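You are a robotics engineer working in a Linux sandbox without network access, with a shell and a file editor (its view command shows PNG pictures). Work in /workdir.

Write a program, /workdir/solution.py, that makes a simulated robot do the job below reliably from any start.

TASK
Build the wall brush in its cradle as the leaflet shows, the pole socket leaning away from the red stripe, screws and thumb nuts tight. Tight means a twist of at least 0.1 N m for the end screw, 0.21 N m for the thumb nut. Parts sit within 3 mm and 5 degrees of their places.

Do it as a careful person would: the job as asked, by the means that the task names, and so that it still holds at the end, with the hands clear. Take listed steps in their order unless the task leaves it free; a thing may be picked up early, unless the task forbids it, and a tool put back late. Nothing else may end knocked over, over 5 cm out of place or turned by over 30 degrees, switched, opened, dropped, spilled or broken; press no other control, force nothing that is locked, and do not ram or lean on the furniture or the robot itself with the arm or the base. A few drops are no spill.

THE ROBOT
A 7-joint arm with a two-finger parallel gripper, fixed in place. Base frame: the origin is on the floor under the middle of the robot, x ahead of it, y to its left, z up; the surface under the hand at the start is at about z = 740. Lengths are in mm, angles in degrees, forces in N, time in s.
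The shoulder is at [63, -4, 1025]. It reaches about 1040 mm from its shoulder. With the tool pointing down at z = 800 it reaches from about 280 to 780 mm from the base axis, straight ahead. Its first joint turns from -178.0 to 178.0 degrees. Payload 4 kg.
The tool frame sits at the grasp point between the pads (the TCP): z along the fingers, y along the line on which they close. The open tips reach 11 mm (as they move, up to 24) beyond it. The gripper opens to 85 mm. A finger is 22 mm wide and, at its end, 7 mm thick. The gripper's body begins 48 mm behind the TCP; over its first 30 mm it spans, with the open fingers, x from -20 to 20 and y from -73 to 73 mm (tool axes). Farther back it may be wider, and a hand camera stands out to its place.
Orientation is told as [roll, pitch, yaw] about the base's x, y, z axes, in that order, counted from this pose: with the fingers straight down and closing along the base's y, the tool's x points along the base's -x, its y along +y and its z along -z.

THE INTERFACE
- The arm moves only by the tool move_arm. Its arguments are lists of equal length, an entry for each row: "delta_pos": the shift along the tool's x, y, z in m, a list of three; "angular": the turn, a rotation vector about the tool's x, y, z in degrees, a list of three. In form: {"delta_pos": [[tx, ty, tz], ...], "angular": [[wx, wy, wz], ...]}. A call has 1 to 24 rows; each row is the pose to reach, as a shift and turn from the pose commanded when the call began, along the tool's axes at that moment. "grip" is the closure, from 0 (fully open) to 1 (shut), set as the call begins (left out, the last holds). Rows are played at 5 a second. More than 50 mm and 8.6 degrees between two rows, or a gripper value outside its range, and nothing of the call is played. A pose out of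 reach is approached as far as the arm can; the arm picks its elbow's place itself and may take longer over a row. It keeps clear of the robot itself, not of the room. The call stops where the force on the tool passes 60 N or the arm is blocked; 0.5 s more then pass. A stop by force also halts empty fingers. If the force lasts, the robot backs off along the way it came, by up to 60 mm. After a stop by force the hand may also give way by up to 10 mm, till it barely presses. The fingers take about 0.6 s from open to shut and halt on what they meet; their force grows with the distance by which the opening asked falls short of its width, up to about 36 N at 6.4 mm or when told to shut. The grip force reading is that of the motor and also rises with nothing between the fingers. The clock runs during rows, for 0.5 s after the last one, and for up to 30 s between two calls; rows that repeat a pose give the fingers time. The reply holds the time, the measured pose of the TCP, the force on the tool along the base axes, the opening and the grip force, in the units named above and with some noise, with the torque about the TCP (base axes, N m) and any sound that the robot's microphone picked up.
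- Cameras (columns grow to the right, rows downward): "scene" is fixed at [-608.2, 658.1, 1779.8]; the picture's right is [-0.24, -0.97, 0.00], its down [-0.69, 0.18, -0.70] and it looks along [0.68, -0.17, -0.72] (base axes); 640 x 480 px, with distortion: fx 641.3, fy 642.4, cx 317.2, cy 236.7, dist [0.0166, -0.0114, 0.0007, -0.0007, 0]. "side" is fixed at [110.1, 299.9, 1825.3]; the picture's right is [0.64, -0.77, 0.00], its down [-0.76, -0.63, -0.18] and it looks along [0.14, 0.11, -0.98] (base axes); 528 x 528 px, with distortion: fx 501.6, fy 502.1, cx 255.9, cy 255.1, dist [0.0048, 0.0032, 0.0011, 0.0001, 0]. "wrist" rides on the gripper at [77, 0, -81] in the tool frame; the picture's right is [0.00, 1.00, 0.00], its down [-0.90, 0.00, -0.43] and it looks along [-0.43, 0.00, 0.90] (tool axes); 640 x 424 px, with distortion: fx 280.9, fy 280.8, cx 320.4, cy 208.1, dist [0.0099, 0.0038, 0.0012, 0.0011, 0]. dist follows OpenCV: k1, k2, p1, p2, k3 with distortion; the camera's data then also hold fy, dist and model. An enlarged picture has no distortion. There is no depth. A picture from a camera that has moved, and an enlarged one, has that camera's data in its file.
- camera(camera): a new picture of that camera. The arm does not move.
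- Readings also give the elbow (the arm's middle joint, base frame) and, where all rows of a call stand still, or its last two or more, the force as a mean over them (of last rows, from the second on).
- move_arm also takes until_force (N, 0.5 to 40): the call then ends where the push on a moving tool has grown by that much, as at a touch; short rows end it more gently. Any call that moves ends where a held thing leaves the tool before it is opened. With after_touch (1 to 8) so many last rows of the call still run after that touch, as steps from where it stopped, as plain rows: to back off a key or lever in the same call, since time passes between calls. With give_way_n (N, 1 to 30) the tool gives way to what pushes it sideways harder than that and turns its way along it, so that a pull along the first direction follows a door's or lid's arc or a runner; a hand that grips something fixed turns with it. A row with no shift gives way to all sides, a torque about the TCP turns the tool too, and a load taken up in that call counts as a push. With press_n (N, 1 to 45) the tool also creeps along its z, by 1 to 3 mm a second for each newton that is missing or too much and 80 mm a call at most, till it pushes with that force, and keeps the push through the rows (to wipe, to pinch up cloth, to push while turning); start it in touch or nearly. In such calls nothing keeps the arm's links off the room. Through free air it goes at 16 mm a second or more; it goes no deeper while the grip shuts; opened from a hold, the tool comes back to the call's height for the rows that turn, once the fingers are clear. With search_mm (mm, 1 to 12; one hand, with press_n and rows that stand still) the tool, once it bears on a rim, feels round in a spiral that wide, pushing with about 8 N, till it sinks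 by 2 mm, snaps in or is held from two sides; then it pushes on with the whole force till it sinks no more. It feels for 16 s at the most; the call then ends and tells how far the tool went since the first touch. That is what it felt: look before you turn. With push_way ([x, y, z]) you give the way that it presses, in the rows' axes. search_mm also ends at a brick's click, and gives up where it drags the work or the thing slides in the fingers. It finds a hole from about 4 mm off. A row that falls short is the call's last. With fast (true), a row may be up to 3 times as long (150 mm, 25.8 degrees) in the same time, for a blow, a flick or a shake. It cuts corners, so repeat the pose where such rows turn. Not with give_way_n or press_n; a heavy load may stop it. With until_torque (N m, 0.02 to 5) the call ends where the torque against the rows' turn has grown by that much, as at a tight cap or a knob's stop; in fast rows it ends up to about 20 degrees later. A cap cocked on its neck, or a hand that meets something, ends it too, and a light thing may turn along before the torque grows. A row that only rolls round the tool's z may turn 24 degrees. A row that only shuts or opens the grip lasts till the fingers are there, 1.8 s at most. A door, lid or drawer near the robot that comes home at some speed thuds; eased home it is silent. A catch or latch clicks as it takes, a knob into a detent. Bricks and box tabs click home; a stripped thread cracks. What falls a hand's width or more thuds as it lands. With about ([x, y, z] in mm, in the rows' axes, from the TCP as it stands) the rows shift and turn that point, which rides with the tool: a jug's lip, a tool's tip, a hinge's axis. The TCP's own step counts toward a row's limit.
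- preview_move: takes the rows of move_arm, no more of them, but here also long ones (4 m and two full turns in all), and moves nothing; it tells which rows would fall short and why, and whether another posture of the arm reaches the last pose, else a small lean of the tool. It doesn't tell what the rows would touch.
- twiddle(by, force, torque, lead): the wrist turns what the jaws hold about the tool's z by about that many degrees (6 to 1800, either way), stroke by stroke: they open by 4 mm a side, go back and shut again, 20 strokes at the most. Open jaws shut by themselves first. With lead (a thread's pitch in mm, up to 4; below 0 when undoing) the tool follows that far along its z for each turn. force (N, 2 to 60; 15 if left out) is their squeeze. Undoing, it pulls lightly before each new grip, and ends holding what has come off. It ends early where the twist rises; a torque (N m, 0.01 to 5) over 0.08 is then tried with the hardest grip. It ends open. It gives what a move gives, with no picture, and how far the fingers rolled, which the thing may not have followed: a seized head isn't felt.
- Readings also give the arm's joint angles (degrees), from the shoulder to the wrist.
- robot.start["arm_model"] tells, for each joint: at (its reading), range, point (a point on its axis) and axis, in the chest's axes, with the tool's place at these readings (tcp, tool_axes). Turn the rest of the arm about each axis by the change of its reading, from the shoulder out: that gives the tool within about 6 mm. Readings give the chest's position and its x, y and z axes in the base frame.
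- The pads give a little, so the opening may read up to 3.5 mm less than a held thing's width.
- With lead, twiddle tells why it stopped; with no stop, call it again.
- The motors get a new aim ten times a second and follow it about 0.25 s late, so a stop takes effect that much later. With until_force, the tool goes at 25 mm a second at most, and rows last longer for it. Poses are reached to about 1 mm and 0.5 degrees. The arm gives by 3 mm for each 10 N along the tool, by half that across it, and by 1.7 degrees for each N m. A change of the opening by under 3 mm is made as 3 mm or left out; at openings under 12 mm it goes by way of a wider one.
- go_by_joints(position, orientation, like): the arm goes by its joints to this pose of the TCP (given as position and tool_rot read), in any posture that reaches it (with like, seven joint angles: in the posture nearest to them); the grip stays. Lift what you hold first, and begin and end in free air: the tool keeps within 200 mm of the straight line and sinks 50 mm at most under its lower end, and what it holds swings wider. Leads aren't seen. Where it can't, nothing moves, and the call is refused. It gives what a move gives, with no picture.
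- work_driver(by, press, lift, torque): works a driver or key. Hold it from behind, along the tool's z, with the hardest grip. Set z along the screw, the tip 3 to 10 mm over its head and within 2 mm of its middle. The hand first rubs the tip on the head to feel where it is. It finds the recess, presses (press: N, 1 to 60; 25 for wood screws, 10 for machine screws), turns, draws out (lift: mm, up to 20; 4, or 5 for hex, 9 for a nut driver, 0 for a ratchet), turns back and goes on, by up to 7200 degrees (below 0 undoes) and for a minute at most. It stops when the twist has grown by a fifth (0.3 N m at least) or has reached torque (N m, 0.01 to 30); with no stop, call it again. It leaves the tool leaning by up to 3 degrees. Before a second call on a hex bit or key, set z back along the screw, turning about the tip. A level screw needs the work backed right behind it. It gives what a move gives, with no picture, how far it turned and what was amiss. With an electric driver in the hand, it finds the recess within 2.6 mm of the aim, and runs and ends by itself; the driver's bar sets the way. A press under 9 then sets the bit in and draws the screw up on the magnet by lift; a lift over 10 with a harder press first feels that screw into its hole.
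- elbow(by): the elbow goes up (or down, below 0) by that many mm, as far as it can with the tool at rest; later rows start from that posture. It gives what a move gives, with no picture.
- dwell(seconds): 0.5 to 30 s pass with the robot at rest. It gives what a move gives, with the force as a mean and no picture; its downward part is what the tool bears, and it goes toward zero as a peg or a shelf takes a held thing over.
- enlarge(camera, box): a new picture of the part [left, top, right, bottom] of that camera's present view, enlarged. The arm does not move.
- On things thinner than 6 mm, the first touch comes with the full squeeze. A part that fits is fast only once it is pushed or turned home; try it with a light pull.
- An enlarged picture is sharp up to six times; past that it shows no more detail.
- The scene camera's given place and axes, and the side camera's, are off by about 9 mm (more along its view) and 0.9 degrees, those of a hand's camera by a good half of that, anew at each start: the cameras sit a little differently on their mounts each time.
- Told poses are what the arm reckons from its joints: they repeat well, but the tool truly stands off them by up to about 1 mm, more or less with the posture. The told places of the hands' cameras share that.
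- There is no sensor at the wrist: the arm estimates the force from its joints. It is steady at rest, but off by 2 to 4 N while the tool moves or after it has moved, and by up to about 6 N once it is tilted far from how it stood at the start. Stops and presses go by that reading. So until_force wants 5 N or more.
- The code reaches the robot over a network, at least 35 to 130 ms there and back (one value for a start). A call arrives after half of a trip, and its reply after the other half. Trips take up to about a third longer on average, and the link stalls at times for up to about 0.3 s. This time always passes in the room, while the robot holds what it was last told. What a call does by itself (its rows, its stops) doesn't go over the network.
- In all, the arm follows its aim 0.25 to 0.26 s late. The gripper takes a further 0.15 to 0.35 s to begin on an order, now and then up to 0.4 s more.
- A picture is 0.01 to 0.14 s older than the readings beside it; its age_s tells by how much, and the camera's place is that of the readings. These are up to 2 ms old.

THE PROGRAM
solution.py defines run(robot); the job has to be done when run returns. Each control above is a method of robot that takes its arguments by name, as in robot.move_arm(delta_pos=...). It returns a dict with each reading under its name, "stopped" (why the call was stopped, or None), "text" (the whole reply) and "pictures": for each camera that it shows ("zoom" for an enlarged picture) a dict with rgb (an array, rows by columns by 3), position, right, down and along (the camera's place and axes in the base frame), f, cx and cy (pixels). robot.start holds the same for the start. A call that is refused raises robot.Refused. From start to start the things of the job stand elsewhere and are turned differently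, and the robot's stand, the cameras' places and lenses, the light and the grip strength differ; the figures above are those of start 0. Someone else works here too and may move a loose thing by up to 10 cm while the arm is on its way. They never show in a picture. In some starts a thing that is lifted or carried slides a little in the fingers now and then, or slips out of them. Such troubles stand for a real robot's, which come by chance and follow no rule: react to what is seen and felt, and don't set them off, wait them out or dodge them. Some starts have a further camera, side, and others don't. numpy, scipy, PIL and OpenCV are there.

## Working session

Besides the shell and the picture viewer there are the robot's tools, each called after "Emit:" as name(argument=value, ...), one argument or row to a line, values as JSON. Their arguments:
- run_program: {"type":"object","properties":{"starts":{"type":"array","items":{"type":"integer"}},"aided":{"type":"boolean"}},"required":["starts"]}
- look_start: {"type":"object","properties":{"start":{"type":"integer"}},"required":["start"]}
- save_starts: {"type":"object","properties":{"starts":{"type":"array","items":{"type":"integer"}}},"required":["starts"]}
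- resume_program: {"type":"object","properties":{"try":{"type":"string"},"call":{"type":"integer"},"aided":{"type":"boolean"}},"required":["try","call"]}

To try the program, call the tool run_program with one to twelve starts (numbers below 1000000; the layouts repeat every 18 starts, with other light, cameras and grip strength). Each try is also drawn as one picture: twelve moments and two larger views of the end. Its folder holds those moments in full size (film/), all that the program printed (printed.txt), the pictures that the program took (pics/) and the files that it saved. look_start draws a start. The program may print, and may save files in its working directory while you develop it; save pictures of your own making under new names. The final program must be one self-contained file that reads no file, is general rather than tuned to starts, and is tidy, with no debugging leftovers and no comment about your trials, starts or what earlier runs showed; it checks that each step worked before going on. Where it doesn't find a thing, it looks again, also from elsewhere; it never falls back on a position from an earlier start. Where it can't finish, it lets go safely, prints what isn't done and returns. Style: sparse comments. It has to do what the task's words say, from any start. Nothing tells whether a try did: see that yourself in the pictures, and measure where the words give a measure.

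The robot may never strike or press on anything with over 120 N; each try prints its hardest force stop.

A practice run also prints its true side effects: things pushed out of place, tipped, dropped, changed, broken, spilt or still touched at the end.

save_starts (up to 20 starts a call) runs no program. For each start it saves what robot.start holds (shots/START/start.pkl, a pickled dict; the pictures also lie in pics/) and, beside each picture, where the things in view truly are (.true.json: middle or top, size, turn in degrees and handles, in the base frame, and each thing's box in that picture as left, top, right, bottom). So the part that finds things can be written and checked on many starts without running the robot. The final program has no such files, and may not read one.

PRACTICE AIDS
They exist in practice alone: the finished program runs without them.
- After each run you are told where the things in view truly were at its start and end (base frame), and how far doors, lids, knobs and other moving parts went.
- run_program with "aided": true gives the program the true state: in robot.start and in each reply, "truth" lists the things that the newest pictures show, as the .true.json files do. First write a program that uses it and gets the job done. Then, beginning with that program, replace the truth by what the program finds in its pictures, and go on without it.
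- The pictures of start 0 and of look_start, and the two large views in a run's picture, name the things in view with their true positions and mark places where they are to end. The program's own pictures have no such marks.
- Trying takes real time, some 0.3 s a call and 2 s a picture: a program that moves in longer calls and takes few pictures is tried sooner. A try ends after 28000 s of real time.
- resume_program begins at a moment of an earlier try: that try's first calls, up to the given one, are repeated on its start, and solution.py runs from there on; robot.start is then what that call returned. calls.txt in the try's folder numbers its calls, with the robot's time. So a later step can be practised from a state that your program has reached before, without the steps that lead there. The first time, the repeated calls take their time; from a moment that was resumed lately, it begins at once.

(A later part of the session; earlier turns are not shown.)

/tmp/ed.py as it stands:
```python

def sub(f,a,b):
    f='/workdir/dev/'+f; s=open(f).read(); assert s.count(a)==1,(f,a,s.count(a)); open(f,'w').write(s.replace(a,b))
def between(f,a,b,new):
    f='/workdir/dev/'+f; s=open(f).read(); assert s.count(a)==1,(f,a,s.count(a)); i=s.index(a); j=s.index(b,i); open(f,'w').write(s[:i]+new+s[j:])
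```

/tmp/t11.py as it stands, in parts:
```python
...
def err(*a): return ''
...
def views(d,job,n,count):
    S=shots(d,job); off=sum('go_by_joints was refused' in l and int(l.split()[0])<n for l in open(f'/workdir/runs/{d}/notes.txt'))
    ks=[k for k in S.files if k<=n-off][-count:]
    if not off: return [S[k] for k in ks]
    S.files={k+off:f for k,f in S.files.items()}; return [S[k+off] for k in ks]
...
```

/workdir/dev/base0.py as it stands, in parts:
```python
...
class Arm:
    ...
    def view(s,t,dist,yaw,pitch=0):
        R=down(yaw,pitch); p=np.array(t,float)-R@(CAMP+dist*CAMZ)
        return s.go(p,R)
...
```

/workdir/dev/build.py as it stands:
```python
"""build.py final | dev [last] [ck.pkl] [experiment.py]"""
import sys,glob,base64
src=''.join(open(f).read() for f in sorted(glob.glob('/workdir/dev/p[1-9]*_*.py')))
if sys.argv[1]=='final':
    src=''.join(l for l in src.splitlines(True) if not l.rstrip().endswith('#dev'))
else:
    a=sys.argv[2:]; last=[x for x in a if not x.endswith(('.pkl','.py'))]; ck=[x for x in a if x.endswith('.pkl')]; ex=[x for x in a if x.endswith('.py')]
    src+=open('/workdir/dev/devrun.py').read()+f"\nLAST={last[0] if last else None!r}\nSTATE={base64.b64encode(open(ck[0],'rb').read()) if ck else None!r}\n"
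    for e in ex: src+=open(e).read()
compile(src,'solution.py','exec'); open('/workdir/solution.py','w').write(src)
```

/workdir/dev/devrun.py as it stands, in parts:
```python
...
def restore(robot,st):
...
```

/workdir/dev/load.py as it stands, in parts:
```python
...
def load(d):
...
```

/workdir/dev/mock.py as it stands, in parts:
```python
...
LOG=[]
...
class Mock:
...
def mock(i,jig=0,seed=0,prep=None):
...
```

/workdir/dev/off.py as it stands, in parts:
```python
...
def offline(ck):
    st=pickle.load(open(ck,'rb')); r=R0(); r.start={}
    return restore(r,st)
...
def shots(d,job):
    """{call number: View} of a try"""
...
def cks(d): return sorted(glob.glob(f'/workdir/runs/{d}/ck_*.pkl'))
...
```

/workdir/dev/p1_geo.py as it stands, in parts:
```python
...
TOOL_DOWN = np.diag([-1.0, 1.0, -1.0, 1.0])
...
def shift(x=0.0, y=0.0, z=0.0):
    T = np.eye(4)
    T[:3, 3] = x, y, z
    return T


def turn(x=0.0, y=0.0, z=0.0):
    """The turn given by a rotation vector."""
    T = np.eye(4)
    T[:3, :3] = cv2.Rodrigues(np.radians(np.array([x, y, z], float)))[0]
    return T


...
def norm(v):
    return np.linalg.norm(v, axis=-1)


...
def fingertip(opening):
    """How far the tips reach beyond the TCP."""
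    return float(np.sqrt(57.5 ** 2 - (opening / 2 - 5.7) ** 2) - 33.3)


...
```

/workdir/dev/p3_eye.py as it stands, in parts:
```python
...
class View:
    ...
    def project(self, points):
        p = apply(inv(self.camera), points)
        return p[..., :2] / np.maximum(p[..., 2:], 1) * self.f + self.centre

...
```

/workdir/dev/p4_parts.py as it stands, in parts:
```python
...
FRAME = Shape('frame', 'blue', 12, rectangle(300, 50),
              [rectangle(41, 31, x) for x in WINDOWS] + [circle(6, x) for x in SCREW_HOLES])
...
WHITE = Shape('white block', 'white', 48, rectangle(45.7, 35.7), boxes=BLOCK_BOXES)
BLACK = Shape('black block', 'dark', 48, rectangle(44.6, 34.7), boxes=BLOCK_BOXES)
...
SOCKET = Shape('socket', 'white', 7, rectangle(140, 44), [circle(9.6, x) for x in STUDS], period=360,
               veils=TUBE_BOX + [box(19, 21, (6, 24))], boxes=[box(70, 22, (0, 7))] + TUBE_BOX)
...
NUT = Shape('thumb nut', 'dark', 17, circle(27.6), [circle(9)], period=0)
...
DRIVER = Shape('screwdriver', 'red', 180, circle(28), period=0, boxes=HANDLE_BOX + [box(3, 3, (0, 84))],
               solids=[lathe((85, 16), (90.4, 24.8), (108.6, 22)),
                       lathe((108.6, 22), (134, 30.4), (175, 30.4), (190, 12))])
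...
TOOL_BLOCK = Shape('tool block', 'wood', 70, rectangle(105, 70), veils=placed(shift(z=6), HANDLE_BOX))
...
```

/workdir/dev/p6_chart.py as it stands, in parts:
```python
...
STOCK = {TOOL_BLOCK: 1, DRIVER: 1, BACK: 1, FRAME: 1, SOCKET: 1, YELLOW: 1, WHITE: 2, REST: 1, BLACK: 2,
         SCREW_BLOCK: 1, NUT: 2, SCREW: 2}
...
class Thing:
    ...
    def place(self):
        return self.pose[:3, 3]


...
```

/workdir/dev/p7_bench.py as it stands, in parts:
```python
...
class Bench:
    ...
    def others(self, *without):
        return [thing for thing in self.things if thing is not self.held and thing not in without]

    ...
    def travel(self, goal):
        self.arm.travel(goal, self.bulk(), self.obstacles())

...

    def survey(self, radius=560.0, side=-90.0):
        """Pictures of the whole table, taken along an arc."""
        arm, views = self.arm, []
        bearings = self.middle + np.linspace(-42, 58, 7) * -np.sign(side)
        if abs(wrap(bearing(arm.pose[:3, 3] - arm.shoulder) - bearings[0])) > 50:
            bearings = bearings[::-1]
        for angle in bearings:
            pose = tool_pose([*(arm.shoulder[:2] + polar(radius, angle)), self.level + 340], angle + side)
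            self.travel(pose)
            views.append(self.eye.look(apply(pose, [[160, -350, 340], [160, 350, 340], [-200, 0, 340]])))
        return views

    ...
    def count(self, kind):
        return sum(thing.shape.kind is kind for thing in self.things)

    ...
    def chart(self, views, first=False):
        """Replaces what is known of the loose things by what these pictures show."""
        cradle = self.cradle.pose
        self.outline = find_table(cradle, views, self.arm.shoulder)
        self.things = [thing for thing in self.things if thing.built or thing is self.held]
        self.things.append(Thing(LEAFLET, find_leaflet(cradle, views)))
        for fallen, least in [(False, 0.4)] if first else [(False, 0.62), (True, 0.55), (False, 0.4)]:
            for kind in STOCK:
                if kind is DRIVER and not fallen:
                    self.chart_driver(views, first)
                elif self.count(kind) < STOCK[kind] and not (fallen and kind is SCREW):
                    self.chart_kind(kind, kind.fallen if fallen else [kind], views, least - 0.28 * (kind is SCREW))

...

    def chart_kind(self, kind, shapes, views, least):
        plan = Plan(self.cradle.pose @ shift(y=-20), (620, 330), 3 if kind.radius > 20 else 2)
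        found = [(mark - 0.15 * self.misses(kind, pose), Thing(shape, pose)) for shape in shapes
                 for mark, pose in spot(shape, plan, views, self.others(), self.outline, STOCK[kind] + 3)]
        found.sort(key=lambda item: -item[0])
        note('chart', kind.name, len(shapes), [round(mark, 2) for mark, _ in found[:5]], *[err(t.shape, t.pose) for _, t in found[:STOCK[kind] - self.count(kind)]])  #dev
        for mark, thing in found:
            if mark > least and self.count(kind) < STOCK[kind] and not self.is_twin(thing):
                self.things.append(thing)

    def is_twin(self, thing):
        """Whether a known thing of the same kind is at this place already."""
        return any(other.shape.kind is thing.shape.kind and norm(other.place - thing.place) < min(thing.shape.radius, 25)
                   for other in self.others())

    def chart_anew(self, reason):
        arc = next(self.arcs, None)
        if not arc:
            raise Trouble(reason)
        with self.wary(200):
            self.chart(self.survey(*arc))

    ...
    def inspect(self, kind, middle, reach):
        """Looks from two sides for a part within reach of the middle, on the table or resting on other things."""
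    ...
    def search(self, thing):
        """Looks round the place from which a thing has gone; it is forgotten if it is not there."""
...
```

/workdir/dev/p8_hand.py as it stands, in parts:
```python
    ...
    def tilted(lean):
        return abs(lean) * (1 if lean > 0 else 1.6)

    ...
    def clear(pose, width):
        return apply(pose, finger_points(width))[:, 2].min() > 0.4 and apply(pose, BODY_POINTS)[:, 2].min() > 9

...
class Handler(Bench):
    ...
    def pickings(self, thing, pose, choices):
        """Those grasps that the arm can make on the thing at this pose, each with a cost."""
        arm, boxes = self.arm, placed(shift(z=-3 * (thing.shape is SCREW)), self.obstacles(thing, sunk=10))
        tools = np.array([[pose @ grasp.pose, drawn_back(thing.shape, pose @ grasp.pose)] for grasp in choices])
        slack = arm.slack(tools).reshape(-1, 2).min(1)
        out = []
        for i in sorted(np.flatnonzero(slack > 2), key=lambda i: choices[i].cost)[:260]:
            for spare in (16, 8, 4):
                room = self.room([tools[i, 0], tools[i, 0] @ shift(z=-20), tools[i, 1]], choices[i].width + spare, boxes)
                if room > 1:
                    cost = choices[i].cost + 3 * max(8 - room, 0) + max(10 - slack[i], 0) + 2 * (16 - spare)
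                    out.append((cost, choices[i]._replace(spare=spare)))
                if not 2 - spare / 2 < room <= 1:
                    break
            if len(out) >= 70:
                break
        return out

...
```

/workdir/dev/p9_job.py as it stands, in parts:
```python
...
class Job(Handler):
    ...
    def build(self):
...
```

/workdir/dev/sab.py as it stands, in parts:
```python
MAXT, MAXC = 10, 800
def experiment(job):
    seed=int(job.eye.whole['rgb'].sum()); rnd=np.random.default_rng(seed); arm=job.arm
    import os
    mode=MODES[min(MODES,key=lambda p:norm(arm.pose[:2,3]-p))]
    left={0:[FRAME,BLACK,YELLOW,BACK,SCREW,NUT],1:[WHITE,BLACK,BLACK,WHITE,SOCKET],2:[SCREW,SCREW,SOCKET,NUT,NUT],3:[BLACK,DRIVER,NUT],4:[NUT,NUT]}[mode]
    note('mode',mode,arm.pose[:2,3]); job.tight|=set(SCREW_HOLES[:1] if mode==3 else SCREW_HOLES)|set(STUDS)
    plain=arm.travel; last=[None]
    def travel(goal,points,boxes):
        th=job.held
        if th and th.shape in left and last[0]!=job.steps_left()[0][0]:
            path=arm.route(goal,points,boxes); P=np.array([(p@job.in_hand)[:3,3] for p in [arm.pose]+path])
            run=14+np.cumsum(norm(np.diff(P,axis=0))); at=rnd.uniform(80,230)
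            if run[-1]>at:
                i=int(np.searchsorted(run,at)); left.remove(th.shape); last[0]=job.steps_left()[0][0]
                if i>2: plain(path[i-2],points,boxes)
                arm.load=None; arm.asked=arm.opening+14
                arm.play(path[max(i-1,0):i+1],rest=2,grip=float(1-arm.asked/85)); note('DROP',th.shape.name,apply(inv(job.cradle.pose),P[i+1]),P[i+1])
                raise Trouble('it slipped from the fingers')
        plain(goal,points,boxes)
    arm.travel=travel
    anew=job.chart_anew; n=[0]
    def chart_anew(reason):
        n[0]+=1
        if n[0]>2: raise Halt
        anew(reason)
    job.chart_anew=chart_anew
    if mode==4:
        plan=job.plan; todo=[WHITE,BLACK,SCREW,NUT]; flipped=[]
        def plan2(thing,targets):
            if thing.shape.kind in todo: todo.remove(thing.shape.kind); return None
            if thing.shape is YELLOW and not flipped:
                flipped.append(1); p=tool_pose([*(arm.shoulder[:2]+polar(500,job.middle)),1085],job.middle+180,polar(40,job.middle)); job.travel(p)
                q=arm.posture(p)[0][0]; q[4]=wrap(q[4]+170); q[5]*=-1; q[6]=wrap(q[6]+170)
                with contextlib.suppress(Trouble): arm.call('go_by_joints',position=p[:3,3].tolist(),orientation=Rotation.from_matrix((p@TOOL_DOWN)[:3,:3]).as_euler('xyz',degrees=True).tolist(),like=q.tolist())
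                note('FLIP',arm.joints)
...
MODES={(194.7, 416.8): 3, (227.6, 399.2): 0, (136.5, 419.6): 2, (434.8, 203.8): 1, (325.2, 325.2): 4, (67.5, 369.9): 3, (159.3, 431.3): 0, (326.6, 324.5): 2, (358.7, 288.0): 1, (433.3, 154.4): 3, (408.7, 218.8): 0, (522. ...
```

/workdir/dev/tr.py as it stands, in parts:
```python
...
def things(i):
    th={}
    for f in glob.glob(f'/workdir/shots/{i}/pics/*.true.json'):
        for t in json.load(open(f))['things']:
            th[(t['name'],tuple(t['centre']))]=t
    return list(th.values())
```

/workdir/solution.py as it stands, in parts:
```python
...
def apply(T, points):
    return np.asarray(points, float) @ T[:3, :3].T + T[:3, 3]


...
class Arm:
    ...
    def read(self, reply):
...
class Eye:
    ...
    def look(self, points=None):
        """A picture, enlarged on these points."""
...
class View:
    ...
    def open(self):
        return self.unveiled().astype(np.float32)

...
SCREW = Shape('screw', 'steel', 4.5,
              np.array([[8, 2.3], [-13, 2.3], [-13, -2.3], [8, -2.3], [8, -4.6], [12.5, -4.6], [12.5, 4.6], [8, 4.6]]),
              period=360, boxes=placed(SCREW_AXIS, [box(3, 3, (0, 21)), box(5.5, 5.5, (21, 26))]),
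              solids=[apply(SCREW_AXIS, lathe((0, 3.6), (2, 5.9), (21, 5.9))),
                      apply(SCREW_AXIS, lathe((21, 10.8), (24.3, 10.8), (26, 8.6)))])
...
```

View /tmp/m.png

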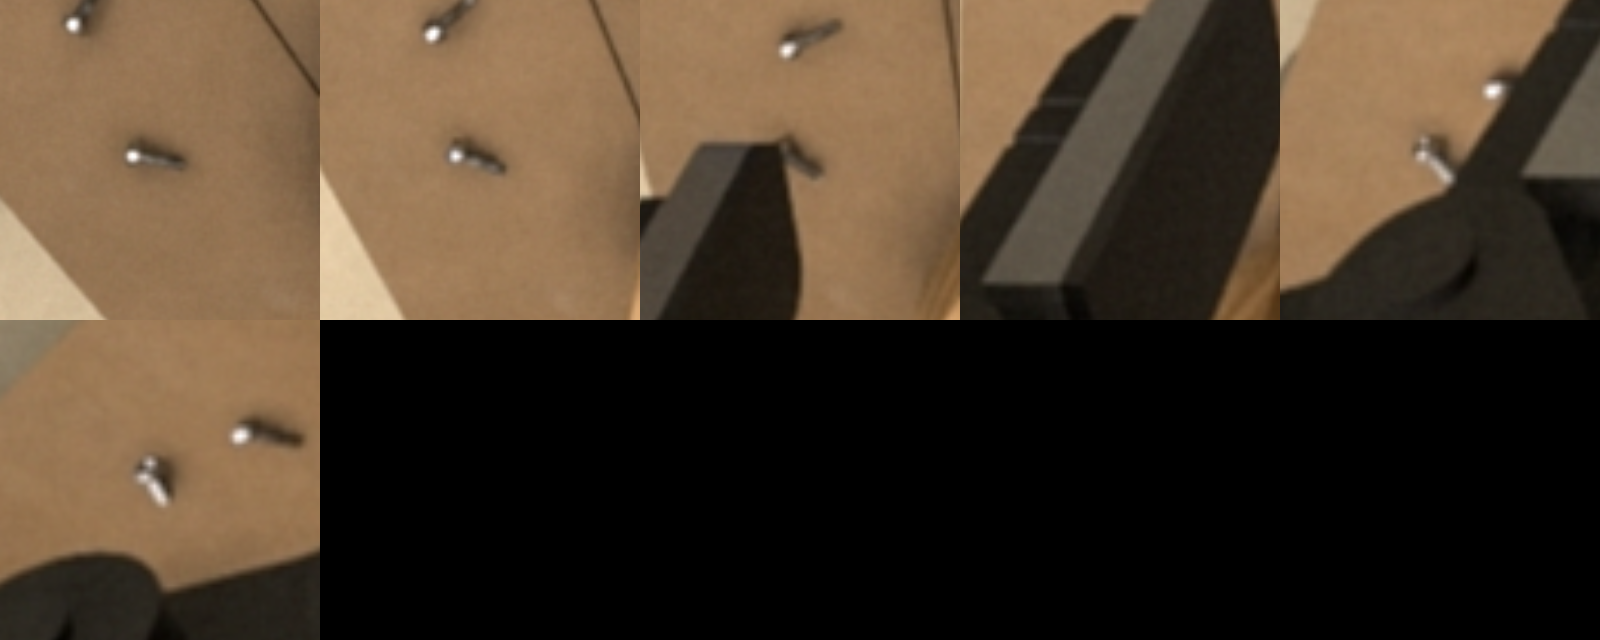

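```bash
cd /workdir; cat > /tmp/e8.py <<'E'
exec(open('/tmp/ed.py').read())
sub('p7_bench.py',"least - 0.28 * (kind is SCREW))","least * (0.6 if kind is SCREW else 1))")
sub('p7_bench.py','''    def survey(self, radius=560.0, side=-90.0):
        """Pictures of the whole table, taken along an arc."""''','''    def survey(self, radius, side, fine=False):
        """Pictures of the whole table, taken along an arc; a fine survey adds enlarged ones."""''')
sub('p7_bench.py',"""            self.travel(pose)
            views.append(self.eye.look(apply(pose, [[160, -350""","""            self.travel(pose)
            views += [self.eye.look(apply(pose, [[-20, y, 340], [160, y, 340], [70, 0, 340]])) for y in (-300, 300) if fine]
            views.append(self.eye.look(apply(pose, [[160, -350""")
sub('p7_bench.py',"self.chart(self.survey(*arc))","self.chart(self.survey(*arc, fine=True))")
E
python3 /tmp/e8.py; python3 dev/build.py final; awk 'length>120{print FILENAME": "FNR": "length}' solution.py | wc -l; for f in dev/p[1-9]*.py; do awk -v f=$f 'length>120 && !/#dev/{print f":"FNR": "$0}' $f; done; python3 -m pyflakes solution.py 2>&1 | head; cat dev/mock.py | head -60; cat /tmp/t18.py | head -30
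```

```text
10
dev/p5_fit.py:97:     return shape.edges[:, :3], normals * np.sign(((view.project(places + 0.3 * outward) - pixels) * normals).sum(1))[:, None]
dev/p7_bench.py:78:             views += [self.eye.look(apply(pose, [[-20, y, 340], [160, y, 340], [70, 0, 340]])) for y in (-300, 300) if fine]
dev/p7_bench.py:148:                     self.chart_kind(kind, kind.fallen if fallen else [kind], views, least * (0.6 if kind is SCREW else 1))
dev/p7_bench.py:168:         return any(other.shape.kind is thing.shape.kind and norm(other.place - thing.place) < min(thing.shape.radius, 25)
dev/p7_bench.py:242:         """Looks for a screw on top of the things round the middle, from the cradle's near or far side if that is close."""
dev/p7_bench.py:261:             if mark > (0.28 if kind is SCREW else 0.45) and len(tried) < 2 and all(norm(place - old) > 25 for old in tried):
dev/p8_hand.py:11:     return shift(x, 0, floor + rise) @ turn(z=spin) @ turn(x=roll) @ turn(y=lean) @ TOOL_DOWN @ shift(z=-fingertip(width))
dev/p8_hand.py:23:         return [Grasp(pinch(50, 1 if roll else 2, spin, lean, x, roll), 50, tilted(lean) + abs(x) / 3 + 4 * abs(roll), not roll)
dev/p8_hand.py:42:     return [Grasp(pinch(width, floor, spin, lean), width, tilted(lean) + 4 * (floor - 33), width < 40 and -16 <= lean <= 28)
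dev/p8_hand.py:111:                 room = self.room([tools[i, 0], tools[i, 0] @ shift(z=-20), tools[i, 1]], choices[i].width + spare, boxes)
python3.13: No module named pyflakes
# dry run of the whole job on a kinematic mock with perfect perception
__name__='x'
exec(open('/workdir/dev/lay.py').read())
import sys,traceback
LOG=[]
def note(*a,show=None):
    if str(a[0]).startswith('TROUBLE'): LOG.append(' '.join(map(str,a)))
def stepped(job,name): pass
def err(*a): return ''
_fit,_snug,_refine=fit,snug,refine
def fit(shape,pose,*a,**k): _fit(shape,pose,*a,**k); return pose,0.9
def snug(shape,pose,*a,**k): return pose,0.9
def refine(shape,pose,*a,**k): return pose,0.9
class Mock:
    Refused=type('Refused',(Exception,),{})
    def __init__(s,job): s.job=job; s.pose=job.arm.pose; s.w=85.; s.start=job.arm.robot.start; s.clock=0; s.turns=0; s.calls=0; s.minslack=99; s.q7=None
    def reply(s,**k):
        q,e=s.job.arm.posture(s.pose); s.calls+=1; s.clock+=0.6
        d=dict(position=s.pose[:3,3].tolist(),tool_rot=Rotation.from_matrix((s.pose@TOOL_DOWN)[:3,:3]).as_euler('xyz',degrees=True).tolist(),gripper_width=s.w,gripper_force=0,contact_force=[0,0,0],elbow=e[0],stopped=None,text='')
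        d['joint angles']=q[0]; d.update(k); return d
    def move_arm(s,delta_pos,angular,grip=None,**k):
        rows=[twist(np.r_[np.array(p)*1000,a]) for p,a in zip(delta_pos,angular)]
        for a,b in zip([np.eye(4)]+rows,rows):
            d,an=gap(a,b)
            if d>50 or an>8.6: raise s.Refused(f'row too long {d:.1f} {an:.1f}')
        sl=s.job.arm.slack([s.pose@r for r in rows]).min()
        if sl<-6: LOG.append(f'slack {sl:.0f} in '+'>'.join(f.name for f in traceback.extract_stack()[-8:-3]))
        s.pose=s.pose@rows[-1]; s.clock+=0.2*len(rows)
        if grip is not None: s.w=85*(1-grip) if grip<1 else s.width
        return s.reply()
    def elbow(s,by): return s.reply()
    def enlarge(s,camera,box):
        c=s.pose@s.job.eye.told_mount
        pic=dict(rgb=np.full((424,640,3),100,np.uint8),position=c[:3,3],right=c[:3,0],down=c[:3,1],along=c[:3,2],f=281,cx=320,cy=212)
        return s.reply(pictures={'zoom':pic})
    def work_driver(s,**k):
        tip=(s.pose@s.job.in_hand)[2,3]; s.pose=shift(z=808-tip)@s.pose; s.clock+=140
        return s.reply(stopped='the twist has grown')
    def twiddle(s,by,**k):
        s.turns+=by; s.clock+=3; s.w=36
        if s.turns>2300:
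            if by<50: s.turns=0
            return s.reply(stopped='the twist at the wrist rose',**{'fingers rolled':3})
        s.pose=s.pose@turn(z=by)@shift(z=by/360*1.25); return s.reply(**{'fingers rolled':by})
_pick=Handler.pick
def pick(self,thing,grasp): self.arm.robot.width=grasp.width; _pick(self,thing,grasp)
Handler.pick=pick
def mock(i,jig=0,seed=0,prep=None):
    job=layout(i,np.random.default_rng(i+100+seed),jig); job.middle=bearing(job.cradle.place-job.arm.shoulder); m=job.arm.robot=Mock(job); LOG.clear(); t=time.time()
    job.chart=lambda *a,**k:None
    def search(thing): LOG.append('search '+thing.shape.name)
    job.search=search
    if prep: prep(job)
    with contextlib.redirect_stdout(None): job.build()
    print(i,jig,[s[0] for s in job.steps_left()][:1],round(m.clock),m.calls,f'{time.time()-t:.0f}s',*[f'\n    {n}x {l[-500:]}' for l,n in collections.Counter(LOG).items()],flush=True)
    return job
if len(sys.argv)>1:
    for i in map(int,sys.argv[2:]): mock(i,int(sys.argv[1]))
import sys; sys.argv=sys.argv[:1]
exec(open('/workdir/dev/mock.py').read())
src=open('/workdir/dev/devrun.py').read(); exec(src[:src.index('def err(')]); exec(src[src.index('def restore('):src.index('class Halt')])
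def note(*a,show=None): print('  ',*a)
class R0: start={}; Refused=Exception
for ck in ('033_start89/ck_0435*','033_start74/ck_046*'):
    f=sorted(glob.glob('/workdir/runs/'+ck))[0]; job=restore(R0(),pickle.load(open(f,'rb'))); m=job.arm.robot=Mock(job); m.width=0; LOG.clear()
    th=[t for t in job.things if isinstance(t.shape,Fallen)]; print(f,[(t.shape.name,t.place) for t in th])
    for t in th:
        t0=time.time(); print(job.plan(t,[])); job.drag(t); print(time.time()-t0,m.calls,LOG)
for kind in (SCREW,NUT,WHITE,FRAME,BACK,SOCKET,DRIVER,TOOL_BLOCK):
    job=restore(R0(),pickle.load(open(f,'rb'))); m=job.arm.robot=Mock(job); m.width=0; LOG.clear()
    t=Thing(kind,job.cradle.pose@shift(100,-60)); job.things.append(t); t0=time.time()
    def note(*a,show=None): pass
    job.search(t); job.inspect(kind,t.place,25); print(kind.name,m.calls,round(time.time()-t0),LOG)
```

```bash
cd /workdir; cat > /tmp/e9.py <<'E'
exec(open('/tmp/ed.py').read())
sub('p5_fit.py',"""    return shape.edges[:, :3], normals * np.sign(((view.project(places + 0.3 * outward) - pixels) * normals).sum(1))[:, None]
""","""    sides = np.sign(((view.project(places + 0.3 * outward) - pixels) * normals).sum(1))
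    return shape.edges[:, :3], normals * sides[:, None]
""")
sub('p7_bench.py',"""            views += [self.eye.look(apply(pose, [[-20, y, 340], [160, y, 340], [70, 0, 340]])) for y in (-300, 300) if fine]
""","""            for y in (-300, 300) * fine:
                views.append(self.eye.look(apply(pose, [[-20, y, 340], [160, y, 340], [70, 0, 340]])))
""")
sub('p7_bench.py',"views, least * (0.6 if kind is SCREW else 1))","views, least)")
sub('p7_bench.py',"            if mark > least and self.count(kind) < STOCK[kind] and not self.is_twin(thing):\n","""            sure = mark > least * (0.6 if kind is SCREW else 1)
            if sure and self.count(kind) < STOCK[kind] and not self.is_twin(thing):
""")
sub('p7_bench.py',"""        return any(other.shape.kind is thing.shape.kind and norm(other.place - thing.place) < min(thing.shape.radius, 25)
                   for other in self.others())
""","""        return any(norm(other.place - thing.place) < min(thing.shape.radius, 25)
                   for other in self.others() if other.shape.kind is thing.shape.kind)
""")
sub('p7_bench.py',"Looks for a screw on top of the things round the middle, from the cradle's near or far side if that is close.","Looks for a screw on top of the things round the middle, and sideways under the brush.")
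sub('p7_bench.py',"""            if mark > (0.28 if kind is SCREW else 0.45) and len(tried) < 2 and all(norm(place - old) > 25 for old in tried):
""","""            likely = mark > (0.28 if kind is SCREW else 0.45)
            if likely and len(tried) < 2 and all(norm(place - old) > 25 for old in tried):
""")
sub('p8_hand.py',"""    return shift(x, 0, floor + rise) @ turn(z=spin) @ turn(x=roll) @ turn(y=lean) @ TOOL_DOWN @ shift(z=-fingertip(width))
""","""    tips = shift(x, 0, floor + rise) @ turn(z=spin) @ turn(x=roll) @ turn(y=lean) @ TOOL_DOWN
    return tips @ shift(z=-fingertip(width))
""")
sub('p8_hand.py',"""spin, lean, x, roll), 50, tilted(lean) + abs(x) / 3 + 4 * abs(roll), not roll)
""","""spin, lean, x, roll), 50,
                      tilted(lean) + abs(x) / 3 + 4 * abs(roll), not roll)
""")
sub('p8_hand.py',"""tilted(lean) + 4 * (floor - 33), width < 40 and -16 <= lean <= 28)
""","""tilted(lean) + 4 * (floor - 33),
                  width < 40 and -16 <= lean <= 28)
""")
sub('p8_hand.py',"""            for spare in (16, 8, 4):
                room = self.room([tools[i, 0], tools[i, 0] @ shift(z=-20), tools[i, 1]], choices[i].width + spare, boxes)
""","""            approach = [tools[i, 0], tools[i, 0] @ shift(z=-20), tools[i, 1]]
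            for spare in (16, 8, 4):
                room = self.room(approach, choices[i].width + spare, boxes)
""")
s=open('/workdir/dev/sab.py').read()
s=s.replace("    mode=MODES[min(MODES,key=lambda p:norm(arm.pose[:2,3]-p))]\n","    key=min(MODES,key=lambda p:norm(arm.pose[:2,3]-p)); mode=MODES[key]\n    if norm(arm.pose[:2,3]-key)>0.5:\n        globals().update(MAXT=6,MAXC=1300); return job.build()\n")
s=s.replace("if i>2: plain(path[i-2],points,boxes)","if i>1: plain(path[i-2],points,boxes)")
s=s[:s.index("    if mode==4:")]+'''    if mode==2:
        gb=job.get_bearings
        def gb2(): gb(); job.things.remove([t for t in job.things if t.shape is SCREW][-1])
        job.get_bearings=gb2
'''+s[s.index("    job.build()\nMODES"):]
open('/workdir/dev/sab.py','w').write(s)
E
python3 /tmp/e9.py; grep -h " mode " runs/035_*/notes.txt /dev/null | tr '\n' ';'; grep -H " mode " runs/035_*/notes.txt | cut -d/ -f2- | tr '\n' ';'; cat > /tmp/t29.py <<'E'
import sys; sys.argv=sys.argv[:1]
exec(open('/workdir/dev/mock.py').read())
src=open('/workdir/dev/devrun.py').read(); exec(src[:src.index('def err(')]); exec(src[src.index('def restore('):src.index('class Halt')])
def note(*a,show=None): pass
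class R0: start={}; Refused=Exception
f=sorted(glob.glob('/workdir/runs/035_start93/ck_02*'))[0]
for kind in (SCREW,NUT,WHITE,FRAME,SOCKET,DRIVER,TOOL_BLOCK):
    job=restore(R0(),pickle.load(open(f,'rb'))); m=job.arm.robot=Mock(job); m.width=0; LOG.clear()
    t=Thing(kind,job.cradle.pose@shift(100,-60)); job.things.append(t); t0=time.time()
    job.search(t); job.inspect(kind,t.place,25); print(kind.name,m.calls,round(time.time()-t0),LOG,flush=True)
V=job.survey(560,-90,True); print(len(V))
E
cat > /tmp/t30.py <<'E'
exec(open('/tmp/t11.py').read().split("if __name__")[0])
def note(*a,show=None): print('  ',*a)
for d,ck,k0,first in (('035_start96',0,0,True),('035_start90',-1,None,False),('035_start104',-1,None,False)):
    job=offline(cks(d)[ck]); S=shots(d,job); K=list(S.files); job.held=None
    if k0 is None:
        n=[int(l.split()[0]) for l in open(f'/workdir/runs/{d}/notes.txt') if ' chart tool' in l][-1]; K=[k for k in K if k<=n][-7:]
        print([l for l in open(f'/workdir/runs/{d}/notes.txt') if l.startswith(f'{n} chart black')])
    V=[S[k] for k in K[:7]]; t=time.time(); job.chart(V,first); print(d,round(time.time()-t),[(t.shape.name,t.place.round().tolist()) for t in job.things if t.shape.kind in (BLACK,WHITE,SCREW) and not t.built])
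E
export OMP_NUM_THREADS=1 OPENBLAS_NUM_THREADS=1; (python3 /tmp/t29.py > /tmp/o0 2>&1; python3 dev/mock.py 0 3 11 >> /tmp/o0 2>&1) & python3 /tmp/t30.py > /tmp/o1 2>&1; wait; cat /tmp/o0; cut -c1-200 /tmp/o1 | grep -v "tool block\|socket\|back \|nut\|screw block"
```

```text
0 mode 2 [326.6 324.5];0 mode 1 [358.7 288. ];0 mode 3 [433.3 154.4];0 mode 0 [408.7 218.8];0 mode 2 [ 522.2 -149.6];0 mode 3 [194.7 416.8];0 mode 0 [227.6 399.2];0 mode 2 [136.5 419.6];0 mode 1 [434.8 203.8];0 mode 4 [325.2 325.2];0 mode 3 [ 67.5 369.9];0 mode 0 [159.3 431.3];035_start101/notes.txt:0 mode 2 [326.6 324.5];035_start102/notes.txt:0 mode 1 [358.7 288. ];035_start104/notes.txt:0 mode 3 [433.3 154.4];035_start105/notes.txt:0 mode 0 [408.7 218.8];035_start107/notes.txt:0 mode 2 [ 522.2 -149.6];035_start90/notes.txt:0 mode 3 [194.7 416.8];035_start91/notes.txt:0 mode 0 [227.6 399.2];035_start93/notes.txt:0 mode 2 [136.5 419.6];035_start94/notes.txt:0 mode 1 [434.8 203.8];035_start96/notes.txt:0 mode 4 [325.2 325.2];035_start97/notes.txt:0 mode 3 [ 67.5 369.9];035_start99/notes.txt:0 mode 0 [159.3 431.3];screw 17 3 []
thumb nut 13 6 []
white block 30 22 []
frame 13 15 []
socket 11 19 []
screwdriver 10 1 []
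tool block 10 1 []
21
3 0 ['tightening the screw at -136 mm'] 462 254 17s 
    1x TROUBLE tightening the screw at -136 mm the bit touched nothing  
    4x TROUBLE recovering the bit touched nothing  
    5x TROUBLE tightening the screw at -136 mm the screwdriver cannot be reached  
    5x search screwdriver
11 0 ['tightening the screw at -136 mm'] 474 259 13s 
    1x TROUBLE tightening the screw at -136 mm the bit touched nothing  
    4x TROUBLE recovering the bit touched nothing  
    5x TROUBLE tightening the screw at -136 mm the screwdriver cannot be reached  
    5x search screwdriver
   chart frame 1 [0.79, 0.53, 0.46, 0.46] 
   chart yellow block 1 [0.82, 0.29, 0.25, 0.07] 
   chart white block 1 [0.94, 0.91, 0.29, 0.24, 0.22]  
   chart frame rest 1 [0.42, 0.19, 0.18, 0.18] 
   chart black block 1 [0.79, 0.74, 0.21, 0.2, 0.2]  
   chart screw 1 [0.36, 0.22, 0.21, 0.21, 0.2]  
035_start96 19 [('white block', [170.0, 549.0, 740.0]), ('white block', [87.0, 526.0, 740.0]), ('black block', [-53.0, 635.0, 740.0]), ('black block', [271.0, 441.0, 740.0]), ('screw', [517.0, 78.0, 7
['281 chart black block [0.37, 0.34, 0.34, 0.27] [true [ 181.1 -409.3   -8. ] y-40 t81]\n']
   chart white block 1 [0.73, 0.41, 0.35, 0.22, 0.15] 
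   chart frame rest 1 [0.74, 0.47, 0.45, 0.4] 
   chart black block 1 [0.34, 0.34, 0.3, 0.27, 0.25] 
   chart screw 1 [0.38, 0.29, 0.24, 0.21, 0.17]  
   chart black block 3 [0.77, 0.54, 0.52, 0.52, 0.44] 
   chart screw 1 [0.29, 0.24, 0.21, 0.18, 0.17] 
035_start90 41 [('white block', [109.0, 767.0, 740.0]), ('screw', [378.0, 308.0, 740.0]), ('fallen black block', [191.0, 622.0, 739.0]), ('screw', [505.0, 198.0, 740.0])]
['235 chart black block [0.28, 0.28, 0.26, 0.21] [true [ 2.5 -2.5 -3. ] y-14 t81]\n']
   chart white block 1 [0.88, 0.32, 0.29, 0.29, 0.24] 
   chart frame rest 1 [0.72, 0.45, 0.45, 0.37] 
   chart black block 1 [0.28, 0.28, 0.26, 0.21, 0.2] 
   chart screw 1 [0.43, 0.39, 0.24, 0.21, 0.21]  
   chart black block 3 [0.81, 0.59, 0.46, 0.43, 0.41] 
035_start104 29 [('white block', [63.0, 518.0, 740.0]), ('screw', [607.0, 294.0, 740.0]), ('screw', [422.0, 140.0, 740.0]), ('fallen black block', [210.0, 460.0, 740.0])]
```

```bash
cd /workdir; ls dev; cat dev/sab.py; cat dev/build.py
```

```text
base0.py
build.py
cal0.py
cal1.npy
devrun.py
e1.py
e2.py
e3.py
e4.py
e5.py
e6.py
e7.py
e8.py
ev.sh
ev1.py
ev2.py
ex1.py
ex2.py
ex3.py
ex4.py
lay.py
lim.py
load.py
mock.py
mont.py
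n.sh
off.py
p1_geo.py
p2_arm.py
p3_eye.py
p4_parts.py
p5_fit.py
p6_chart.py
p7_bench.py
p8_hand.py
p9_job.py
sab.py
tr.py
tri.py

MAXT, MAXC = 10, 800
def experiment(job):
    seed=int(job.eye.whole['rgb'].sum()); rnd=np.random.default_rng(seed); arm=job.arm
    import os
    key=min(MODES,key=lambda p:norm(arm.pose[:2,3]-p)); mode=MODES[key]
    if norm(arm.pose[:2,3]-key)>0.5:
        globals().update(MAXT=6,MAXC=1300); return job.build()
    left={0:[FRAME,BLACK,YELLOW,BACK,SCREW,NUT],1:[WHITE,BLACK,BLACK,WHITE,SOCKET],2:[SCREW,SCREW,SOCKET,NUT,NUT],3:[BLACK,DRIVER,NUT],4:[NUT,NUT]}[mode]
    note('mode',mode,arm.pose[:2,3]); job.tight|=set(SCREW_HOLES[:1] if mode==3 else SCREW_HOLES)|set(STUDS)
    plain=arm.travel; last=[None]
    def travel(goal,points,boxes):
        th=job.held
        if th and th.shape in left and last[0]!=job.steps_left()[0][0]:
            path=arm.route(goal,points,boxes); P=np.array([(p@job.in_hand)[:3,3] for p in [arm.pose]+path])
            run=14+np.cumsum(norm(np.diff(P,axis=0))); at=rnd.uniform(80,230)
            if run[-1]>at:
                i=int(np.searchsorted(run,at)); left.remove(th.shape); last[0]=job.steps_left()[0][0]
                if i>1: plain(path[i-2],points,boxes)
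                arm.load=None; arm.asked=arm.opening+14
                arm.play(path[max(i-1,0):i+1],rest=2,grip=float(1-arm.asked/85)); note('DROP',th.shape.name,apply(inv(job.cradle.pose),P[i+1]),P[i+1])
                raise Trouble('it slipped from the fingers')
        plain(goal,points,boxes)
    arm.travel=travel
    anew=job.chart_anew; n=[0]
    def chart_anew(reason):
        n[0]+=1
        if n[0]>2: raise Halt
        anew(reason)
    job.chart_anew=chart_anew
    if mode==2:
        gb=job.get_bearings
        def gb2(): gb(); job.things.remove([t for t in job.things if t.shape is SCREW][-1])
        job.get_bearings=gb2
    job.build()
MODES={(194.7, 416.8): 3, (227.6, 399.2): 0, (136.5, 419.6): 2, (434.8, 203.8): 1, (325.2, 325.2): 4, (67.5, 369.9): 3, (159.3, 431.3): 0, (326.6, 324.5): 2, (358.7, 288.0): 1, (433.3, 154.4): 3, (408.7, 218.8): 0, (522.2, -149.6): 2}
"""build.py final | dev [last] [ck.pkl] [experiment.py]"""
import sys,glob,base64
src=''.join(open(f).read() for f in sorted(glob.glob('/workdir/dev/p[1-9]*_*.py')))
if sys.argv[1]=='final':
    src=''.join(l for l in src.splitlines(True) if not l.rstrip().endswith('#dev'))
else:
    a=sys.argv[2:]; last=[x for x in a if not x.endswith(('.pkl','.py'))]; ck=[x for x in a if x.endswith('.pkl')]; ex=[x for x in a if x.endswith('.py')]
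    src+=open('/workdir/dev/devrun.py').read()+f"\nLAST={last[0] if last else None!r}\nSTATE={base64.b64encode(open(ck[0],'rb').read()) if ck else None!r}\n"
    for e in ex: src+=open(e).read()
compile(src,'solution.py','exec'); open('/workdir/solution.py','w').write(src)
```

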